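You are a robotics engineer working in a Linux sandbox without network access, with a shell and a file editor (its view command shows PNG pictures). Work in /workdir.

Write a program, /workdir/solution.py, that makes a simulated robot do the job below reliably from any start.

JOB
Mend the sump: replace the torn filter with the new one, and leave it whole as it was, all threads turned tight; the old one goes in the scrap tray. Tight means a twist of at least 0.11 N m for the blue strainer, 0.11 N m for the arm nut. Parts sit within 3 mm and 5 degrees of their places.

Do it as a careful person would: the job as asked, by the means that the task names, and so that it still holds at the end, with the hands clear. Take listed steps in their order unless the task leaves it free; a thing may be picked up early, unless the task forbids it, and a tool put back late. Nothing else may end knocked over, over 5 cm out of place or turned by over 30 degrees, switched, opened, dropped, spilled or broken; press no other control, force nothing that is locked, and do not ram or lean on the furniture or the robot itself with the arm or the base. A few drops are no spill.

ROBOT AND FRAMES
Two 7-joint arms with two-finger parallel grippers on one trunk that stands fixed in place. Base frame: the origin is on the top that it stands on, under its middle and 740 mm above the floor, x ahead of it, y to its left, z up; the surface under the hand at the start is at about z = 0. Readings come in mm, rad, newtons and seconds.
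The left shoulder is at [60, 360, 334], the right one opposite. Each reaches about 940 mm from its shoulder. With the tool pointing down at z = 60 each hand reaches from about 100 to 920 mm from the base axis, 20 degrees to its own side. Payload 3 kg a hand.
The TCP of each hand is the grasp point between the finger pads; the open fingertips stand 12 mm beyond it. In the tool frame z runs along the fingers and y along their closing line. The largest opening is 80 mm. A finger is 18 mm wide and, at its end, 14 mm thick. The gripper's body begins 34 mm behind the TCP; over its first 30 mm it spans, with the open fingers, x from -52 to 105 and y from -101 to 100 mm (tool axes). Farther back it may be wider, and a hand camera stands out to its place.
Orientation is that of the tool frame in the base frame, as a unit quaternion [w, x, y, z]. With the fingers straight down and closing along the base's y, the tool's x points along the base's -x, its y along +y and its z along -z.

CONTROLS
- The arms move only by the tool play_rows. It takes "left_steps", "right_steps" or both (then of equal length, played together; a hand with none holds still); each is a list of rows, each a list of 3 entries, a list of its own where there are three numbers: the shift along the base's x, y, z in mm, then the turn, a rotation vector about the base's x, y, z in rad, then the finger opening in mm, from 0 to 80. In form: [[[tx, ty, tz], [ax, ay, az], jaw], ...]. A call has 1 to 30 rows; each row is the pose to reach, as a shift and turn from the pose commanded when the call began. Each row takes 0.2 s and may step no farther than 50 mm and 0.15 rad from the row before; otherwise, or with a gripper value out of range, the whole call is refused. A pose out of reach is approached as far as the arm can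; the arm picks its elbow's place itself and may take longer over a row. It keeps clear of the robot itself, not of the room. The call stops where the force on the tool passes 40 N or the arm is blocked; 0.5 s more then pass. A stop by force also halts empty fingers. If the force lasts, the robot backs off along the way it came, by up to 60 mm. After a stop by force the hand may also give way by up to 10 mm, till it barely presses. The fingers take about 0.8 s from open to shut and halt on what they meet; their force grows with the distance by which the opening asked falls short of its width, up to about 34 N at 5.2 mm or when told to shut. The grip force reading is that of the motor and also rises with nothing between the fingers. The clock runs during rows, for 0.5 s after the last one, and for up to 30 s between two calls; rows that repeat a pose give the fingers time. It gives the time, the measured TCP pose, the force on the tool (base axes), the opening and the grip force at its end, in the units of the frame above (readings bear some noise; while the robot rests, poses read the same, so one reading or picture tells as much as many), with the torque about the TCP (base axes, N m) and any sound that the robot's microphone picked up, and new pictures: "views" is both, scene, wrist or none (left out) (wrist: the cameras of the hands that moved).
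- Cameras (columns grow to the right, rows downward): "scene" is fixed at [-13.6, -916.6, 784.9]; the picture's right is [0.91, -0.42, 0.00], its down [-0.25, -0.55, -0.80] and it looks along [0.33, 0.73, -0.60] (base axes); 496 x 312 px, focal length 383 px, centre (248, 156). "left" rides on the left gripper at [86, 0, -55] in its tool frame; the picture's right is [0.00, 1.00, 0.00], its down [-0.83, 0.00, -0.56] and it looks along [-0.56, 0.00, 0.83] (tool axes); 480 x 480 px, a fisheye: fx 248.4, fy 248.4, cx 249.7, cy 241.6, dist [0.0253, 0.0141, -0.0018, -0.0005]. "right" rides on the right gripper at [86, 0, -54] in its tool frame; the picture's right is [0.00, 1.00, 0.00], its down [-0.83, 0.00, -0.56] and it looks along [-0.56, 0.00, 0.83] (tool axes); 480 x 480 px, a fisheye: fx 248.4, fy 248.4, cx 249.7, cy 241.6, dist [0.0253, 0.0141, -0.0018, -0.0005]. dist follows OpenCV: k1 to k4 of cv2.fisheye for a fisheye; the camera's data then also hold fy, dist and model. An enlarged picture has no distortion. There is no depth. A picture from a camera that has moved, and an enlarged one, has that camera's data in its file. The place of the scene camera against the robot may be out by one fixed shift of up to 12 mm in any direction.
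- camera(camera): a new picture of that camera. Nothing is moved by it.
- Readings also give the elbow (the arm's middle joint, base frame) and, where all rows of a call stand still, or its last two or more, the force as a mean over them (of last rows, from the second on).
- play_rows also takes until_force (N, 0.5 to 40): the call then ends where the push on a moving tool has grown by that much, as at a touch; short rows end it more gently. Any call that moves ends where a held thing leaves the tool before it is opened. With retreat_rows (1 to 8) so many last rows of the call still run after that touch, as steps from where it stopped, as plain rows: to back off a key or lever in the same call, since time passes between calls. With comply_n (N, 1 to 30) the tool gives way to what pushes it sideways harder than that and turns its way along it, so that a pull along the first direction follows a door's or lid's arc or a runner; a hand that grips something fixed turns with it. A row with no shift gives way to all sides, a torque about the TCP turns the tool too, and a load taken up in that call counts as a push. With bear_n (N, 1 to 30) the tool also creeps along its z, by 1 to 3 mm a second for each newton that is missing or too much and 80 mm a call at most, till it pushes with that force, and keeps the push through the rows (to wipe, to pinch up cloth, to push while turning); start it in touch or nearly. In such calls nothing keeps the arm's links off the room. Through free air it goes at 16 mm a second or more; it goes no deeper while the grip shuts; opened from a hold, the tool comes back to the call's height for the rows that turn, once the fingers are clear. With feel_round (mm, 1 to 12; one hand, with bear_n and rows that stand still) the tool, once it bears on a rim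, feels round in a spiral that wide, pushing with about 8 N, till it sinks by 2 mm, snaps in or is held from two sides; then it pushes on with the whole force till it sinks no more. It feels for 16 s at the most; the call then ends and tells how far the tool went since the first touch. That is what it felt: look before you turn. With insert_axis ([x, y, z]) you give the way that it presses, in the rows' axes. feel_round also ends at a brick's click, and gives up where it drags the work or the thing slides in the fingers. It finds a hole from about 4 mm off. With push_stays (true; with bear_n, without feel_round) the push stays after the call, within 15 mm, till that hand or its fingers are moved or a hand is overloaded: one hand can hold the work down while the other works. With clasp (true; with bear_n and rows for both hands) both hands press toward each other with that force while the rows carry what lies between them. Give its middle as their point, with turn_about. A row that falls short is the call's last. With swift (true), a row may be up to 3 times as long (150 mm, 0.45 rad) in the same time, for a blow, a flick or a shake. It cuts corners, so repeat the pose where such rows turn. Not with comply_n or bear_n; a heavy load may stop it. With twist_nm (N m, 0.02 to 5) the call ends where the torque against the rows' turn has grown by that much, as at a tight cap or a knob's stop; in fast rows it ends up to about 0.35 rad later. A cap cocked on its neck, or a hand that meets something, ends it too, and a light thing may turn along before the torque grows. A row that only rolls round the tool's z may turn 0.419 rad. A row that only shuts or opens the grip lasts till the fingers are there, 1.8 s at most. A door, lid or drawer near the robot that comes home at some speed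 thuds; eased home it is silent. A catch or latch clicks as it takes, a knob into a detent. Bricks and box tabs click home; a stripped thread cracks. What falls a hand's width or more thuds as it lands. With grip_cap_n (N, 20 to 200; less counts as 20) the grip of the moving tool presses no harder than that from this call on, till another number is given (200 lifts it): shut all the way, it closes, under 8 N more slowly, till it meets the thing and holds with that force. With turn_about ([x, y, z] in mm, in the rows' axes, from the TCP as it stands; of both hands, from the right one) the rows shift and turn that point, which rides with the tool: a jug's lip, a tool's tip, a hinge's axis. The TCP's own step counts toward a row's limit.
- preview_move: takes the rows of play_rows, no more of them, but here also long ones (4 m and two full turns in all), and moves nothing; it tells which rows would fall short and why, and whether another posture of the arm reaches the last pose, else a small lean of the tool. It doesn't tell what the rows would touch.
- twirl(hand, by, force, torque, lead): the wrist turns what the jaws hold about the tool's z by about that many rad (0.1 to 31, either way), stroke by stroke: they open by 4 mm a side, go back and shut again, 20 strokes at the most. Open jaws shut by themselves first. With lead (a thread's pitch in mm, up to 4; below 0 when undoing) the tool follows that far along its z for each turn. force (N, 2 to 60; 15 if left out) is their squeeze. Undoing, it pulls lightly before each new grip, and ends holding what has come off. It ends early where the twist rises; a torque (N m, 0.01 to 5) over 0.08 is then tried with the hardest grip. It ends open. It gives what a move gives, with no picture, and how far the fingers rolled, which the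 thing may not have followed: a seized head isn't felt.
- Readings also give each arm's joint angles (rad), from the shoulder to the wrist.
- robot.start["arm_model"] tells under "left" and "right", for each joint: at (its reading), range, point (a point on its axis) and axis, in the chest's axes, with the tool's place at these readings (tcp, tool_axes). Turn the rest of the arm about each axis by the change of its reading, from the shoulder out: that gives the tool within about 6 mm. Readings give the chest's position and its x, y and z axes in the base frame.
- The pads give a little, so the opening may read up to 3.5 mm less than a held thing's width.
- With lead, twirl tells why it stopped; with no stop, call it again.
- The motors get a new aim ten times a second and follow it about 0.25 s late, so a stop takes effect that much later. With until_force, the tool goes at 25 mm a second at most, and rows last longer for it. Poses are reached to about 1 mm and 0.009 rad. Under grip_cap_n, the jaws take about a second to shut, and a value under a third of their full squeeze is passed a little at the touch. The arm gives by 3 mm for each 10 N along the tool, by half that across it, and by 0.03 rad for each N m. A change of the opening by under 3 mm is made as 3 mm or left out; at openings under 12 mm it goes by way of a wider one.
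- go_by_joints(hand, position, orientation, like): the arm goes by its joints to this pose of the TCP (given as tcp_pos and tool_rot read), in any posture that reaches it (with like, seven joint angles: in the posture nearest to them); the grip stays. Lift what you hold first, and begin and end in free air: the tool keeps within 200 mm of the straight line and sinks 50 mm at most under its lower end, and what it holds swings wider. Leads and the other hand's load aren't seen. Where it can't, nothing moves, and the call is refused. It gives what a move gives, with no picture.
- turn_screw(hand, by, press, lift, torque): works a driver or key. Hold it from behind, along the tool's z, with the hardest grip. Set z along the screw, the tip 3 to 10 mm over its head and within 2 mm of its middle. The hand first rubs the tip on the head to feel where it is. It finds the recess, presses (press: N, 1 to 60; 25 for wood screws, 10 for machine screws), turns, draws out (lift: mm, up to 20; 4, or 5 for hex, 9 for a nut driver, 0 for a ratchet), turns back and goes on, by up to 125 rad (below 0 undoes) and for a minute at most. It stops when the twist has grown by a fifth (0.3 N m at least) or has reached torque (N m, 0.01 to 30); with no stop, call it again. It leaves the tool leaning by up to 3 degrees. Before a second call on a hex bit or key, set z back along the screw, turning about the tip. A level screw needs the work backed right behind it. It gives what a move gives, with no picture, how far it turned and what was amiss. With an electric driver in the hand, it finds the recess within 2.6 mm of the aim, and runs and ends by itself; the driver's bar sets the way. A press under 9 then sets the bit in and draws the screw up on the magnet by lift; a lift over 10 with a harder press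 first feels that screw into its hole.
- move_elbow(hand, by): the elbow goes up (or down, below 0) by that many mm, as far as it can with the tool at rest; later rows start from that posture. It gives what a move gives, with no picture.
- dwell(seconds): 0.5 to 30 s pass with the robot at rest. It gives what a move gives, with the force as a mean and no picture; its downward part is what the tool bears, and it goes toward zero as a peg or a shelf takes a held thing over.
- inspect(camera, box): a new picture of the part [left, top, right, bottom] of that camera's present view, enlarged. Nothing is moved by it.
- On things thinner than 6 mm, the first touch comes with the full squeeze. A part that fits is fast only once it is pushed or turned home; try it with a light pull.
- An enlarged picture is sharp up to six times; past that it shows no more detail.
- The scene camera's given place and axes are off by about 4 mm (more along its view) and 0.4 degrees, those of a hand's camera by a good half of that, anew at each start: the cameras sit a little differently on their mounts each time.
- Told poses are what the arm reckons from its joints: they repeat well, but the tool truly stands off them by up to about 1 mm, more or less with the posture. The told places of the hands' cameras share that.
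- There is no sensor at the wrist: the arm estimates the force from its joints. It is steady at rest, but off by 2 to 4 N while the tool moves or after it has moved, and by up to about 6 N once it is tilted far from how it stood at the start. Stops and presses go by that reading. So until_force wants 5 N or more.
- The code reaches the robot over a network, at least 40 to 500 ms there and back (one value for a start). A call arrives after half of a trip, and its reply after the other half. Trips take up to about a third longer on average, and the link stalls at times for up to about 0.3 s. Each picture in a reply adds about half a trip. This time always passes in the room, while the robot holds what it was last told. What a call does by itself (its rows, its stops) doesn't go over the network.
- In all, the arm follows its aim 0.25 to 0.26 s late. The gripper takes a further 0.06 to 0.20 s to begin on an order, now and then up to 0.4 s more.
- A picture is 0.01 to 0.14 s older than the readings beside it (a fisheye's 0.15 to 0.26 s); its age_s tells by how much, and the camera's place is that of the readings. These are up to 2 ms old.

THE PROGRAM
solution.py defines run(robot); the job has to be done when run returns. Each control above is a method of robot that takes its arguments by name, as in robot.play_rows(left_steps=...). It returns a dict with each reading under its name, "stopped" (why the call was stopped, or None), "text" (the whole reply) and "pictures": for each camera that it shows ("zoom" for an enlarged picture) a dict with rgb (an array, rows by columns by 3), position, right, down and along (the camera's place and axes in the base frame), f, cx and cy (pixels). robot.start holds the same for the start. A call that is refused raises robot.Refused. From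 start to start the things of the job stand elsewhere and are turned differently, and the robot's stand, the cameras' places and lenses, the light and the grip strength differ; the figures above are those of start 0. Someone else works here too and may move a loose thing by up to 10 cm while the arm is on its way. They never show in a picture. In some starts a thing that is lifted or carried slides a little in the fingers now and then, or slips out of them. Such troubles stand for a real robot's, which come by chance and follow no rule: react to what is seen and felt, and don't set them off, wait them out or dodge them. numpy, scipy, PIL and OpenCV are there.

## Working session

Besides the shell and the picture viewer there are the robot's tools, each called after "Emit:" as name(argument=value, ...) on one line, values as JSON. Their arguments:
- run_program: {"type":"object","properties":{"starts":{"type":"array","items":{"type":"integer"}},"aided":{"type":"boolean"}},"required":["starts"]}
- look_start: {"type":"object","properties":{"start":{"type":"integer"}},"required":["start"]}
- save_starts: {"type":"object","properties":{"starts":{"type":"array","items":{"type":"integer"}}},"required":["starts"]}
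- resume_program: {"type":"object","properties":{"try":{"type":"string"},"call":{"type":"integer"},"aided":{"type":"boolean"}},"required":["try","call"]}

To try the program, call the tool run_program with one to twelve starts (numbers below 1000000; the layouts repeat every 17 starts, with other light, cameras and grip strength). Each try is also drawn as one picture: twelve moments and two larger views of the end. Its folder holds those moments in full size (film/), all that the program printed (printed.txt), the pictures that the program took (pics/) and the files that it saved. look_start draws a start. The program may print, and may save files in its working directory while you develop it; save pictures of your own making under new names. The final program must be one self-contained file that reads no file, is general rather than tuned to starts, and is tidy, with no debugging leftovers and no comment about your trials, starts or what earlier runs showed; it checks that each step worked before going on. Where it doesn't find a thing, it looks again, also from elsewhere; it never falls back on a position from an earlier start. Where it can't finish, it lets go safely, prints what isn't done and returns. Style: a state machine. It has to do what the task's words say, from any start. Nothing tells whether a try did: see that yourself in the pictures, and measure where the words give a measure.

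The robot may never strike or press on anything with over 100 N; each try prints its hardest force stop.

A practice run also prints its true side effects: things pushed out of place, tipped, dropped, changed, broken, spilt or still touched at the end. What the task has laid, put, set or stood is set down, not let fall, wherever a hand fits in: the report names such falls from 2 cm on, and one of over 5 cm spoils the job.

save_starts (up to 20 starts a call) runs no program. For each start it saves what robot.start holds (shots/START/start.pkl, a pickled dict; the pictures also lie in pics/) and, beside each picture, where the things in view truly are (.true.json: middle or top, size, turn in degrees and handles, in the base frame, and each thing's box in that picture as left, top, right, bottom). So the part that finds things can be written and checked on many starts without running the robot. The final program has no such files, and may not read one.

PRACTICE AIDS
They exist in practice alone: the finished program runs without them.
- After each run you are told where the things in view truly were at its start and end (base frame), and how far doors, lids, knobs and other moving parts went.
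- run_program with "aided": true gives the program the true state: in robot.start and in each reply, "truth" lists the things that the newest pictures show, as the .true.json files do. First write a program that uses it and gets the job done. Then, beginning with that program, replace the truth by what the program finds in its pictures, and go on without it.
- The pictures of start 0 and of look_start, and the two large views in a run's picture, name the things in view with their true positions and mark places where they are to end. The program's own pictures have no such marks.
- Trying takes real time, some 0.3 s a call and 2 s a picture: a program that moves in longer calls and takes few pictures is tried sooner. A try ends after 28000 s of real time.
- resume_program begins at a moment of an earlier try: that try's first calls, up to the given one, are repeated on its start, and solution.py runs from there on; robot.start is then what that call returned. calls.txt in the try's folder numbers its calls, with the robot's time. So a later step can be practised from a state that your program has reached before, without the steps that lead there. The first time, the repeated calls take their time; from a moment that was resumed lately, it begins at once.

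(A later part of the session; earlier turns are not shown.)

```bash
# The bench: what stands where, where there is room, and how to get there
# ---------------------------------------------------------------------------------------------

CELL = 5.0
GRID = np.stack(np.meshgrid(np.arange(-200, 1000, CELL), np.arange(-1100, 1100, CELL),
                            indexing="ij"), -1)
UNKNOWN_HEIGHT = 285.0      # taken for all that is neither bare table nor a thing of the job
LOOSE_HEIGHT = 58.0         # a loose thing may have been moved to anywhere
SHOULDER_FOOT = 250.0       # the shoulders stand out above this height
CLEARANCE = 15.0
MIDDLE = np.array([400.0, 0.0, 0.0])


def cells(points):
    index = np.round((points[..., :2] - GRID[0, 0]) / CELL).astype(int)
    return tuple(np.clip(index[..., k], 0, GRID.shape[k] - 1) for k in (0, 1))


def widened(image, margin):
    size = 2 * int(round(margin / CELL)) + 1
    return cv2.dilate(image, cv2.getStructuringElement(cv2.MORPH_ELLIPSE, (size, size)))


def disc(centre, radius):
    return np.linalg.norm(GRID - centre[:2], axis=-1) < radius


def relief(placed):
    """How high these (shape, pose) pairs stand on each cell."""
    heights = np.zeros(GRID.shape[:2], np.float32)
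    for shape, where in placed:
        for solid in shape.solids:
            corners = apply(where, solid.corners)
            outline = cv2.convexHull(np.c_[cells(corners)[::-1]].astype(np.int32))
            heights = np.maximum(heights, cv2.fillConvexPoly(np.zeros_like(heights), outline,
                                                             corners[:, 2].max()))
    return heights


@dataclass
class Stance:
    """An arm's way of holding a thing at some place, and how awkward it is."""
    arm: Arm
    grip: np.ndarray
    tool: np.ndarray = None
    cost: float = math.inf


class Bench:
    def __init__(self, things, arms):
        self.things = things
        self.bare = np.zeros(GRID.shape[:2], bool)
        self.columns = disc(np.zeros(2), 65)
        self.shoulders = {}
        for arm, other in zip(arms, arms[::-1]):
            self.columns |= disc(arm.shoulder, 72)
            across = other.rest[:3, 1]
            self.shoulders[arm] = np.any([disc(other.shoulder + k * across, 78)
                                          for k in range(-75, 76, 25)], axis=0)

    def placed(self, *without):
        """(shape, pose) of all other things whose place is known."""
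        return [(thing.shape, thing.pose) for thing in self.things.values()
                if thing.pose is not None and thing not in without]

    def in_sump(self):
        return [thing for thing in self.things.values() if thing.seated or thing.name == "sump"]

    def note_table(self, view):
        """Mark the table that this view shows to be bare."""
        green = cv2.erode(view.colours["green"] * view.usable, np.ones((3, 3)))
        pixels = view.project(np.dstack([GRID, np.zeros(GRID.shape[:2])]))
        self.bare |= (view.read(green, pixels) > 0.99) & disc(view.eye, 2.2 * view.eye[2])

    def heights(self, *without):
        """How high things stand on each cell, with a margin round them."""
        self.bare |= widened(relief(self.placed()), 20) > 0
        unknown = cv2.morphologyEx((~self.bare).astype(np.float32), cv2.MORPH_OPEN, np.ones((5, 5)))
        return np.maximum(widened(unknown, 10) * UNKNOWN_HEIGHT,
                          widened(relief(self.placed(*without)), 7))

    def headroom(self, arm, points, heights):
        """How far the nearest of these points is above what stands under it."""
        under = cells(points)
        if (self.columns[under] | self.shoulders[arm][under] & (points[:, 2] > SHOULDER_FOOT)).any():
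            return -math.inf
        return float((points[:, 2] - heights[under]).min())

    def stance(self, arm, thing, grip, where, heights, in_sump=False):
        """The arm's easiest tool pose that holds the thing at where with this grip."""
        tools = [where @ inverse(grip)]
        if thing.round and in_sump and thing.grip_yaws:
            tools = [where @ flat(0, 0, 0, yaw) @ inverse(grip) for yaw in thing.grip_yaws[:1]]
            if lean_of(tools[0]) < 170:
                return Stance(arm, grip)
        elif thing.round:
            easy = arm.easy_yaw(where[:3, 3]) - yaw_of(tools[0])
            tools = [where @ flat(0, 0, 0, easy + yaw) @ inverse(grip) for yaw in range(-120, 121, 15)]
        hand = hand_points(min(thing.width + 20, 80))
        costs = [max(arm.strain(tool), arm.strain(lifted(tool, 100))) for tool in tools]
        for k in np.argsort(costs):
            if costs[k] < 1 and all(self.headroom(arm, apply(lifted(tools[k], rise), hand), heights) > 0
                                    for rise in (0, 100)):
                return Stance(arm, grip, tools[k], costs[k])
        return Stance(arm, grip)

    def spot(self, thing, stances, near, kept_free=()):
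        """A free place on the table for the thing, at which all these arms can hold it."""
        heights = self.heights(thing)
        taken = (heights > 0) | (widened(self.columns.astype(np.float32), 40) > 0)
        for centre in kept_free:
            taken |= disc(centre, 45)
        room = ndimage.distance_transform_edt(~taken) * CELL
        points = GRID[::4, ::4][room[::4, ::4] > 30]
        options = []
        for yaw in (0,) if thing.round else range(0, 360, 15):
            footprint = apply(flat(0, 0, 0, yaw), thing.cloud)[:, :2]
            margins = room[cells(points[:, None] + footprint)].min(1)
            costs = np.linalg.norm(points - near[:2], axis=1) / 2500 + np.maximum(55 - margins, 0) / 100
            options += [(cost, *point, yaw) for cost, point, margin in zip(costs, points, margins)
                        if margin > 20]
        best, best_cost = None, 1.2
        for cost, x, y, yaw in sorted(options):
            if cost >= best_cost:
                break
            if all(180 < s.arm.bearing(np.array([x, y]))[1] < 800 for s in stances):
                where = flat(x, y, 0, yaw)
                cost += sum(self.stance(s.arm, thing, s.grip, where, heights).cost for s in stances)
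                if cost < best_cost:
                    best, best_cost = where, cost
        if best is None:
            raise Trouble(f"there is no room for the {thing.name}")
        return best

    def route(self, arm, target):
        """Rows that take the tool over all things to target, or to as little above it as is clear."""
        heights, body = np.maximum(self.heights(), LOOSE_HEIGHT), arm.body()

        def clear_height(tool):
            return tool[2, 3] + CLEARANCE - self.headroom(arm, apply(tool, body), heights)

        def inward(tool):
            way = (MIDDLE - tool[:3, 3]) * [1, 1, 0]
            return pose(way * min(1, 130 / (np.linalg.norm(way) + 1e-6))) @ tool

        def raised(tool, level):
            return lifted(tool, max(level - tool[2, 3], 0))

        start, best, best_cost = arm.aim, None, math.inf
        for stops in ([start, target], [start, inward(target), target], [start, inward(start), target],
                      [start, inward(start), inward(target), target]):
            for round_base in (False, True):
                def legs(level):
                    ends = [raised(stop, level) for stop in stops]
                    return [tool for a, b in zip(ends, ends[1:])
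                            for tool in arm.path(a, b, round_base=round_base)]

                level = max((clear_height(tool) for tool in [start] + legs(0)
                             if clear_height(tool) > tool[2, 3]), default=0)
                if level > 500:
                    continue
                way = legs(level)
                cost = (len(way) + level / 20 + 60 * max(arm.strain(tool) for tool in way)
                        + 1000 * any(clear_height(tool) > 500 for tool in way))
                if cost < min(best_cost, 1000):
                    best, best_cost = (level, way), cost
            if best and best_cost < len(best[1]) + 35:
                break
        if best is None:
            raise Trouble(f"there is no clear way for the {arm.side} hand")
        level, way = best
        up = arm.path(start, raised(start, level)) if level > start[2, 3] + 1 else []
        end = raised(target, min(clear_height(target), way[-1][2, 3]))
        return up + way + (arm.path(way[-1], end) if way[-1][2, 3] > end[2, 3] + 1 else [])
EOF
cat > src/f_hands.py <<'EOF'

# ---------------------------------------------------------------------------------------------
# Skills: finding, taking, screwing and putting
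# ---------------------------------------------------------------------------------------------

EASY = 0.45                 # the cost of a stance above which a thing is handed over
STOP_TWIST = 0.35           # N m


class Worker:
    def __init__(self, robot):
        self.robot = robot
        self.things = make_things()
        self.sump, self.tray = self.things["sump"], self.things["scrap tray"]
        self.left, self.right = self.arms = [Arm(robot, "left", 30), Arm(robot, "right", -90)]
        self.bench = Bench(self.things, self.arms)
        self.kept_free = []

    # -- getting about

    def travel(self, arm, target):
        """Take the tool to target, or to just above it; the other arm makes way first."""
        for other in self.arms:
            if other is not arm:
                self.retire(other)
        arm.follow(self.bench.route(arm, target))

    def retire(self, arm):
        if gap(arm.aim, arm.rest) > 30:
            arm.follow(self.bench.route(arm, arm.rest))

    def viewpoint(self, arm, point, roll, z):
        """A tool pose over the point, or as near to it as is easy for the arm."""
        bearing, distance = arm.bearing(point)
        point = arm.at_bearing(bearing, np.clip(distance, 350, 660), z)
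        return tool_pose(point, arm.easy_yaw(point) + roll)

    def lookouts(self, arm):
        """High poses from which the hand's camera overlooks the table."""
        places = ((0, 360, 0), (-50, 430, -90), (-25, 520, -180), (35, 420, 35), (-65, 520, -65))
        return [tool_pose(arm.at_bearing(arm.mirror * bearing, distance, 380), arm.mirror * yaw)
                for bearing, distance, yaw in places]

    # -- finding

    def sump_with_parts(self, *without):
        parts = [thing for thing in self.bench.in_sump() if thing not in (self.sump, *without)]
        return joined([(self.sump.shape, np.eye(4))] + [(part.shape, part.seat) for part in parts])

    def note_sump(self, where):
        self.sump.pose = where
        for thing in self.things.values():
            if thing.seated:
                thing.pose = where @ thing.seat

    def study(self, view, wanted):
        """Note the bare table in the view, and those of the wanted things that it shows."""
        self.bench.note_table(view)
        for thing in wanted:
            if thing.pose is not None:
                continue
            others = self.bench.placed()
            if thing is self.sump:
                whole = Thing("whole sump", self.sump_with_parts(), "any")
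                where = search(view, whole, others, view.eye, 600, [np.eye(4)])
                if where is not None:
                    self.note_sump(where)
            else:
                thing.pose = search(view, thing, others, view.eye, 600, [np.eye(4)])

    def look_round(self, wanted):
        """Look from one place after another till the wanted things are found."""
        for arm in self.arms[::-1]:
            for lookout in self.lookouts(arm):
                if all(thing.pose is not None for thing in wanted):
                    return
                self.travel(arm, lookout)
                self.study(arm.look(), wanted)
        for thing in wanted:
            if thing.pose is None:
                raise Trouble(f"the {thing.name} is nowhere to be seen")

    def fit_sump(self, views, start, mount=None):
        spray_arm = self.things["spray arm"]
        fixed = [thing for thing in self.bench.in_sump() if thing is not spray_arm]
        return fit_edges(views, self.sump_with_parts(spray_arm), start, self.bench.placed(*fixed),
                         mount=mount)

    def calibrate(self, arm, wanted):
        """Look at the sump from all round, to learn its pose and how the camera sits."""
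        views = []
        for roll in (90, 30, -30, -90):
            self.travel(arm, self.viewpoint(arm, self.sump.pose[:3, 3], roll * arm.mirror, 230))
            views.append(arm.look())
        where, share, mount = self.fit_sump(views, self.sump.pose, arm.mount)
        if share < 0.4:
            raise Trouble("the sump doesn't look as it should")
        arm.sump, arm.mount = where, mount
        self.note_sump(where)
        for view in views:
            self.study(view, wanted)

    def sight(self, arm, thing):
        """Find a loose thing anew from where the hand is; it may have been moved."""
        view, others = arm.look(), self.bench.placed(thing)
        self.bench.note_table(view)
        where, share, _ = fit_edges([view], thing.shape, thing.pose, others)
        if share < 0.5 or outline_score(view, thing, where, view.hidden_by(others)) < 0.6:
            where = search(view, thing, others, thing.pose[:3, 3], 160, [np.eye(4)])
        thing.pose = where
        if where is None:
            self.look_round([thing])

    # -- taking

    def stances(self, thing, where, in_sump):
        """For each arm and each way of holding the thing, the best stance at where."""
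        heights = self.bench.heights(thing, *(self.bench.in_sump() if in_sump else ()))
        return [self.bench.stance(arm, thing, grip, where, heights, in_sump)
                for arm in self.arms for grip in thing.grips()]

    def plan(self, thing, goal, in_sump):
        """The stance in which to take the thing, and the one for its goal if it must change hands."""
        takes = self.stances(thing, thing.pose, thing.seated)
        gives = takes if goal is None else self.stances(thing, goal, in_sump)
        take, give = min(zip(takes, gives), key=lambda pair: pair[0].cost + pair[1].cost)
        best_take, best_give = (min(options, key=lambda s: s.cost) for options in (takes, gives))
        if math.isinf(best_take.cost + best_give.cost):
            raise Trouble(f"no hand can get at the {thing.name} or its place")
        if take.cost + give.cost > best_take.cost + best_give.cost + EASY:
            return best_take, best_give
        return take, None

    def approach(self, thing, goal, in_sump):
        """Bring an open hand over the thing. Returns the plan for it."""
        for _ in range(4):
            if thing.pose is None:
                self.look_round([thing])
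            take, give = self.plan(thing, goal, in_sump)
            arm, planned = take.arm, thing.pose
            arm.jaw = min(thing.width + 20, 80)
            if thing.seated:
                take.tool = arm.sump @ inverse(self.sump.pose) @ take.tool
                self.travel(arm, take.tool)
                return take, give
            for height in (110, 40):
                self.travel(arm, lifted(take.tool, height))
                self.sight(arm, thing)
                if gap(thing.pose, planned) > 15 or gap(arm.aim, take.tool) > 15:
                    break
            else:
                take.tool = self.moved_with(thing, planned) @ take.tool
                return take, give
        raise Trouble(f"the {thing.name} doesn't stay where it was seen")

    def moved_with(self, thing, before):
        """The motion that took the thing from before to its pose; a round thing's spin is left out."""
        if thing.round:
            return pose(thing.pose[:3, 3] - before[:3, 3])
        return thing.pose @ inverse(before)

    def grasp(self, thing, take):
        """Come down round the thing and shut the fingers on it."""
        arm, z = take.arm, take.tool[2, 3]
        above = min(apply(thing.pose, thing.shape.corners)[:, 2].max() + 18 - z, arm.aim[2, 3] - z)
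        arm.settle(lifted(take.tool, above))
        if arm.feel(z) and arm.tool[2, 3] > z + 2.5:
            raise Trouble(f"the fingers met something on their way down to the {thing.name}")
        if not arm.shut(thing.width):
            raise Trouble(f"the fingers didn't get hold of the {thing.name}")
        arm.held, arm.grip = thing, take.grip

    def lift_out(self, arm):
        """Draw the held thing straight up, clear of what it stood in."""
        thing = arm.held
        rise = self.sump.height + 8 - thing.pose[2, 3] if thing.seated else 12
        thing.pose, thing.seated = None, False
        if arm.feel(arm.aim[2, 3] + max(min(rise, thing.entry + 40), 12), force=20, step=5):
            raise Trouble(f"the {thing.name} doesn't come free")

    def fetch(self, thing, goal=None, in_sump=False):
        """Get the thing into a hand that can take it to goal; returns that arm."""
        for _ in range(3):
            take, give = self.approach(thing, goal, in_sump)
            arm = take.arm
            self.grasp(thing, take)
            if thing.seated and thing.pitch:
                self.unscrew(arm)
            self.lift_out(arm)
            if give is None:
                return arm
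            self.set_down(arm, self.bench.spot(thing, [take, give], arm.aim[:3, 3]))
        raise Trouble(f"the {thing.name} can't be handed over")

    # -- threads

    def stroke_yaws(self, arm, thing):
        """The tool's yaws between which it can turn the thing in the sump."""
        if thing.grip_yaws:
            return [yaw_of(arm.sump) + yaw for yaw in thing.grip_yaws]
        easy = arm.easy_yaw(apply(arm.sump, thing.seat[:3, 3]))
        return easy - 90, easy + 90

    def turn_left_to(self, arm, yaw, low, high):
        middle = (low + high) / 2
        return (yaw - middle) - wrapped(yaw_of(arm.aim) - middle)

    def new_grip(self, arm, yaw, low, high, sink):
        """Let go of a threaded part, turn back and take it again."""
        thing = arm.held
        arm.open(thing.width + 12)
        arm.twist(self.turn_left_to(arm, yaw, low, high))
        axis = apply(arm.sump, thing.seat[:3, 3])
        arm.settle(tool_pose((*axis[:2], arm.aim[2, 3] - sink), yaw_of(arm.aim)))
        if not arm.shut(thing.width):
            raise Trouble(f"the fingers didn't get hold of the {thing.name} again")
        arm.held, arm.grip = thing, thing.grips()[0]

    def unscrew(self, arm):
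        """Turn the held part back stroke by stroke, till a light pull lifts it."""
        thing = arm.held
        low, high = self.stroke_yaws(arm, thing)
        turned = 0.0
        while turned < 360 * (thing.thread / thing.pitch + 3):
            stroke = self.turn_left_to(arm, high, low, high)
            arm.twist(stroke)
            turned += stroke
            z = arm.aim[2, 3]
            if not arm.feel(z + 7, force=9, step=2):
                return
            arm.move(lifted(arm.aim, z - arm.aim[2, 3]))
            self.new_grip(arm, low, low, high, -thing.pitch * stroke / 360)
        raise Trouble(f"the {thing.name} doesn't come off its thread")

    def screw_in(self, arm):
        """Turn the held part down its thread till it is tight."""
        thing = arm.held
        low, high = self.stroke_yaws(arm, thing)
        turned = 0.0
        while turned < 360 * (thing.thread / thing.pitch + 2):
            before = yaw_of(arm.aim)
            stopped = arm.twist(self.turn_left_to(arm, low, low, high), twist_nm=STOP_TWIST)
            stroke = (before - yaw_of(arm.aim) + 20) % 360 - 20
            turned += stroke
            if stopped and stroke < 30:
                return
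            self.new_grip(arm, high, low, high, thing.pitch * stroke / 360)
        raise Trouble(f"the {thing.name} doesn't get tight")

    # -- putting

    def check_grip(self, arm):
        """See how the held thing sits in the fingers."""
        view = arm.look()
        where, share, _ = fit_edges([view], arm.held.shape, arm.tool @ arm.grip, (), IN_THE_GRIP,
                                    arm.tool)
        return view

    def let_go(self, arm):
        """Open the fingers and draw them up clear of the thing."""
        thing = arm.held
        thing.pose = arm.tool @ arm.grip
        arm.open(min(thing.width + 14, 80))
        if arm.feel(arm.aim[2, 3] + 30, force=10, step=5):
            raise Trouble(f"the fingers caught on the {thing.name}")

    def set_down(self, arm, where):
        """Stand the held thing on the table or in the tray."""
        thing = arm.held
        tool = self.bench.stance(arm, thing, arm.grip, where, self.bench.heights()).tool
        if tool is None:
            raise Trouble(f"the {arm.side} hand can't get the {thing.name} to its place")
        self.travel(arm, tool)
        self.check_grip(arm)
        z = tool[2, 3]
        if not arm.feel(z - 8) or arm.tool[2, 3] > z + 6:
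            raise Trouble(f"the {thing.name} didn't come to stand")
        self.let_go(arm)
        thing.pose = flat(*thing.pose[:2, 3], where[2, 3], yaw_of(thing.pose))

    def insert(self, arm):
        """Lower the held part into its seat, or on to the start of its thread."""
        thing = arm.held
        yaw = 0
        if thing.pitch:
            yaw = self.stroke_yaws(arm, thing)[1] - yaw_of(arm.sump)
        elif thing.round:
            yaw = thing.grip_yaws[0]
        tool = lifted(arm.sump @ thing.seat @ flat(0, 0, 0, yaw) @ inverse(arm.grip), thing.thread)
        z, entry = tool[2, 3], thing.entry - thing.thread
        self.travel(arm, tool)
        self.check_grip(arm)
        arm.settle(arm.aim)
        if not arm.feel(z + entry + 4):
            arm.settle(lifted(tool, entry + 4))
            arm.feel(z - 6)
        if arm.tool[2, 3] > z + 2.5:
            arm.play([arm.aim] * 5, bear_n=8, feel_round=4)
            arm.feel(z - 6)
        if abs(arm.tool[2, 3] - z) > 2.5:
            raise Trouble(f"the {thing.name} doesn't go into its seat")
EOF
cat > src/g_job.py <<'EOF'

# ---------------------------------------------------------------------------------------------
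# The job
# ---------------------------------------------------------------------------------------------

class State(Enum):
    SURVEY = "find the sump, the new filter and the tray"
    NUT_OFF = "take the arm nut off"
    ARM_OFF = "take the spray arm off"
    STRAINER_OUT = "take the strainer out"
    SCREEN_OUT = "take the screen out"
    SCRAP = "put the torn filter in the scrap tray"
    FILTER_IN = "put the new filter in"
    SCREEN_IN = "put the screen back"
    STRAINER_IN = "screw the strainer in tight"
    ARM_ON = "put the spray arm back"
    NUT_ON = "screw the arm nut on tight"
    CHECK = "check the work"
    DONE = "done"


class Job(Worker):
    def survey(self):
        wanted = [self.sump, self.tray, self.things["filter"]]
        for arm in self.arms[::-1]:
            self.study(View(self.robot.start["pictures"][arm.side], arm.tool, arm.opening, arm.mount),
                       wanted)
        self.look_round([self.sump])
        for arm in self.arms[::-1]:
            self.travel(arm, self.lookouts(arm)[0 if arm is self.right else 1])
            self.study(arm.look(), wanted)
            self.calibrate(arm, wanted)
        self.look_round(wanted)
        thing = self.things["filter"]
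        both = [Stance(arm, thing.grips()[0]) for arm in self.arms]
        self.kept_free = [self.bench.spot(thing, both, self.sump.pose[:3, 3])[:3, 3]]

    def remove(self, name):
        thing = self.things[name]
        arm = self.fetch(thing)
        self.set_down(arm, self.bench.spot(thing, [Stance(arm, arm.grip)], arm.aim[:3, 3],
                                           self.kept_free))

    def scrap(self):
        thing = self.things["torn filter"]
        arm = self.fetch(thing, lifted(self.tray.pose, 4))
        self.set_down(arm, lifted(self.tray.pose, 4))

    def fit(self, name):
        thing = self.things[name]
        arm = self.fetch(thing, self.sump.pose @ thing.seat, in_sump=True)
        self.insert(arm)
        if thing.pitch:
            self.screw_in(arm)
        self.let_go(arm)
        thing.seated = True
        self.note_sump(self.sump.pose)
        self.travel(arm, arm.aim)
        arm.look()

    def check(self):
        for arm in self.arms:
            self.retire(arm)

    def step(self, state):
        """Do the work of this state; returns the next one."""
        work = {State.SURVEY: self.survey,
                State.NUT_OFF: lambda: self.remove("arm nut"),
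                State.ARM_OFF: lambda: self.remove("spray arm"),
                State.STRAINER_OUT: lambda: self.remove("blue strainer"),
                State.SCREEN_OUT: lambda: self.remove("steel screen"),
                State.SCRAP: self.scrap,
                State.FILTER_IN: lambda: self.fit("filter"),
                State.SCREEN_IN: lambda: self.fit("steel screen"),
                State.STRAINER_IN: lambda: self.fit("blue strainer"),
                State.ARM_ON: lambda: self.fit("spray arm"),
                State.NUT_ON: lambda: self.fit("arm nut"),
                State.CHECK: self.check}
        work[state]()
        states = list(State)
        return states[states.index(state) + 1]


def work_through(job, state):
    while state is not State.DONE:
        state = job.step(state)


def run(robot):
    work_through(Job(robot), State.SURVEY)
EOF
cat > src/z_dev.py <<'EOF'


# ======================= dev layer (not part of the final program) =======================
import pickle, os, traceback, time, sys
DEV = dict(n=0, clock=0.0, job=None, state=None, truth=None, log=None)
def dlog(*a):
    DEV['log'].write(f"[{DEV['n']:3d} {DEV['clock']:6.1f}] " + ' '.join(str(x) for x in a) + '\n'); DEV['log'].flush()
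def dpose(T):
    if T is None: return 'None'
    return '(%.1f %.1f %.1f y%.1f l%.1f)' % (*T[:3, 3], yaw_of(T), min(lean_of(T), 180 - lean_of(T)))
class Proxy:
    def __init__(s, r): s.r = r; s.start = r.start; s.Refused = r.Refused
    def __getattr__(s, name):
        f = getattr(s.r, name)
        def call(**kw):
            DEV['n'] += 1
            try: rep = f(**kw)
            except Exception as e:
                dlog(name, 'REFUSED', e); raise
            DEV['clock'] = rep.get('clock', DEV['clock'])
            if 'truth' in rep and rep.get('pictures'): DEV['truth'] = rep['truth']
            h = 'left' if 'left_steps' in kw or kw.get('hand') == 'left' else 'right'
            extra = [x[:230] for x in rep['text'].split('\n') if not x.startswith(('left_', 'right_', 'clock', 'chest', 'stops so')) and 'joints allow' not in x]
            if h + '_tcp_pos' in rep and name != 'camera':
                q = rep[h + '_tool_rot']; T = pose(rep[h + '_tcp_pos'], Rotation.from_quat([*q[1:], q[0]]).as_rotvec())
                opts = {k: v for k, v in kw.items() if not k.endswith('_steps')}
                dlog('   ', sys._getframe(2).f_code.co_name, h[0], len(kw.get(h + '_steps', [])), opts or '', dpose(T), 'F', rep.get(h + '_mean force', rep[h + '_force']), 'Tz', rep[h + '_wrist_torque'][2], 'o', rep[h + '_opening'], 'J', [round(x, 1) for x in rep[h + '_joint angles']], extra or '')
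            elif name != 'camera': dlog('   ', name, extra)
            return rep
        return call
def dtruth():
    t = DEV['truth']
    return {x['name']: x for x in (t['things'] if isinstance(t, dict) else t or []) if 'centre' in x}
_look = Arm.look
def look(self):
    v = _look(self); job = DEV['job']; who = sys._getframe(1).f_code.co_name
    pickle.dump(dict(picture=v.picture, tool=v.tool, opening=v.opening, mount=self.mount, side=self.side, truth=dtruth(), state=DEV['state'], who=who,
                     poses={k: t.pose for k, t in job.things.items()}, seated=[k for k, t in job.things.items() if t.seated], held=self.held and self.held.name, grip=self.grip, sump=self.sump),
                open(f"v{DEV['n']:03d}.pkl", 'wb'))
    tr = dtruth(); held = self.held and self.held.name
    dlog('  look', who, *([held, 'believed', dpose(self.tool @ self.grip), 'true', tr[held]['centre'], tr[held]['yaw'], tr[held].get('tilt'), tr[held].get('foot_top_z')] if held in tr else []))
    return v
Arm.look = look
def traced(cls, name):
    f = getattr(cls, name)
    def show(x):
        if isinstance(x, Thing): return x.name + ':' + dpose(x.pose)
        if isinstance(x, Arm): return x.side
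        if isinstance(x, Stance): return f'<{x.arm.side} {dpose(x.tool)} {x.cost:.2f}>'
        if isinstance(x, np.ndarray): return dpose(x) if x.shape == (4, 4) else str(np.round(x, 1))
        if isinstance(x, (list, tuple)): return '[' + ', '.join(show(y) for y in x) + ']'
        if isinstance(x, float): return '%.2f' % x
        return '.' if isinstance(x, (View, Shape)) else str(x)
    def g(self, *a, **k):
        t0 = time.process_time(); r = f(self, *a, **k)
        tr = dtruth(); names = [x.name for x in a if isinstance(x, Thing) and x.name in tr] if name.startswith(('sight', 'find')) else []
        dlog(' ', name, show(a), '->', show(r), '%.1fs' % (time.process_time() - t0), *[('true', tr[n]['centre'], tr[n]['yaw'], tr[n].get('tilt')) for n in names])
        return r
    setattr(cls, name, g)
for _c, _names in ((Worker, 'plan sight study fit_sump fetch set_down insert check_grip unscrew screw_in'), (Bench, 'spot')):
    for _n in _names.split():
        if hasattr(_c, _n): traced(_c, _n)
def dsave(job, state):
    d = dict(state=state.name, n=DEV['n'], things={k: (t.pose, t.seated, t.seat) for k, t in job.things.items()}, bare=job.bench.bare,
             job={k: v for k, v in job.__dict__.items() if k in ('kept_free',)},
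             arms=[{k: (v.name if isinstance(v, Thing) else v) for k, v in a.__dict__.items() if k != 'robot'} for a in job.arms])
    pickle.dump(d, open(f"state{DEV['n']:03d}.pkl", 'wb'))
_step = Job.step
def step(self, state):
    DEV['state'] = state.name; dsave(self, state); dlog('STATE', state.name); print(DEV['n'], DEV['clock'], state.name)
    return _step(self, state)
Job.step = step
def run(robot):
    DEV['log'] = open('log.txt', 'w')
    robot = Proxy(robot)
    if RESUME and 'arm_model' not in robot.start:
        robot.start = dict(robot.start, arm_model=pickle.load(open('/workdir/shots/0/start.pkl', 'rb'))['arm_model'])
    job = DEV['job'] = Job(robot); state = State.SURVEY
    if RESUME:
        d = pickle.load(open(RESUME, 'rb')); state = State[d['state']]; DEV['n'] = d['n']; job.bench.bare = d['bare']; job.__dict__.update(d['job'])
        for k, (p, s, seat) in d['things'].items(): job.things[k].pose, job.things[k].seated, job.things[k].seat = p, s, seat
        for a, x in zip(job.arms, d['arms']):
            a.__dict__.update(x); a.held = job.things.get(a.held)
    try:
        if HOOK: exec(open(HOOK).read(), dict(globals(), job=job, state=state, robot=robot))
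        else: work_through(job, state)
    except Exception:
        dlog(traceback.format_exc()); print(traceback.format_exc()[-900:])
        for a in job.arms: a.look()
EOF
cat > build.sh <<'EOF'
#!/bin/bash
# usage: build.sh final | build.sh [resume-state.pkl] [hook.py]
cd /workdir
if [ "$1" = final ]; then cat src/[a-g]_*.py > solution.py
else (cat src/[a-g]_*.py; echo; echo "RESUME = '${1:+/workdir/$1}'"; echo "HOOK = '${2:+/workdir/$2}'"; cat src/z_dev.py) > solution.py; fi
python3 -m py_compile solution.py && wc -l solution.py
EOF
chmod +x build.sh; ./build.sh
```

```text
1383 solution.py
```

Emit:
run_program(starts=[0], aided=true)

```text
start 0: the program ran to its end; ended at 693 s after 430 calls; force stops 0; side effects: none; picture: runs/015_start0/film.png
truly, at the start (base frame, mm): filter middle [252.0, -309.0, 29.0], turned 118.0 degrees; steel screen middle [320.0, -50.0, 81.0], turned -90.0 degrees; spray arm middle [320.0, -95.0, 123.0], turned -90.0 degrees; blue strainer middle [320.0, -10.0, 72.0], turned -90.0 degrees; arm nut middle [320.0, -95.0, 146.0], turned -90.0 degrees; scrap tray top [361.0, -405.0, 4.0], turned -95.0 degrees; sump leaflet middle [564.0, 181.0, 133.0], turned -84.0 degrees; scrap tray middle [361.0, -405.0, 14.0], turned -95.0 degrees
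truly, at the end (base frame, mm): steel screen middle [320.0, -50.0, 81.0], turned -90.0 degrees; spray arm middle [320.0, -94.0, 123.0], turned -90.0 degrees; blue strainer middle [320.0, -10.0, 72.0], turned -7.0 degrees; arm nut middle [344.0, -127.0, 88.0], turned -27.0 degrees; torn filter middle [364.0, -411.0, 33.0], turned -128.0 degrees; scrap tray top [361.0, -405.0, 4.0], turned -95.0 degrees; scrap tray middle [361.0, -405.0, 14.0], turned -95.0 degrees; sump leaflet middle [564.0, 181.0, 133.0], turned -84.0 degrees
0 0.0 SURVEY
23 41.4 NUT_OFF
153 226.4 ARM_OFF
166 249.8 STRAINER_OUT
210 319.6 SCREEN_OUT
226 357.7 SCRAP
258 432.2 FILTER_IN
294 490.7 SCREEN_IN
320 536.8 STRAINER_IN
374 612.9 ARM_ON
401 655.2 NUT_ON
 job.step(state)
  File "solution.py", line 1365, in step
    return _step(self, state)
  File "solution.py", line 1280, in step
    work[state]()
    ~~~~~~~~~~~^^
  File "solution.py", line 1278, in <lambda>
    State.NUT_ON: lambda: self.fit("arm nut"),
                          ~~~~~~~~^^^^^^^^^^^
  File "solution.py", line 1255, in fit
    self.screw_in(arm)
    ~~~~~~~~~~~~~^^^^^
  File "solution.py", line 1349, in g
    t0 = time.process_time(); r = f(self, *a, **k)
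                                  ~^^^^^^^^^^^^^^^
  File "solution.py", line 1147, in screw_in
    self.new_grip(arm, high, low, high, thing.pitch * stroke / 360)
    ~~~~~~~~~~~~~^^^^^^^^^^^^^^^^^^^^^^^^^^^^^^^^^^^^^^^^^^^^^^^^^^
  File "solution.py", line 1116, in new_grip
    raise Trouble(f"the fingers didn't get hold of the {thing.name} again")
<run_path>.Trouble: the fingers didn't get hold of the arm nut again
```

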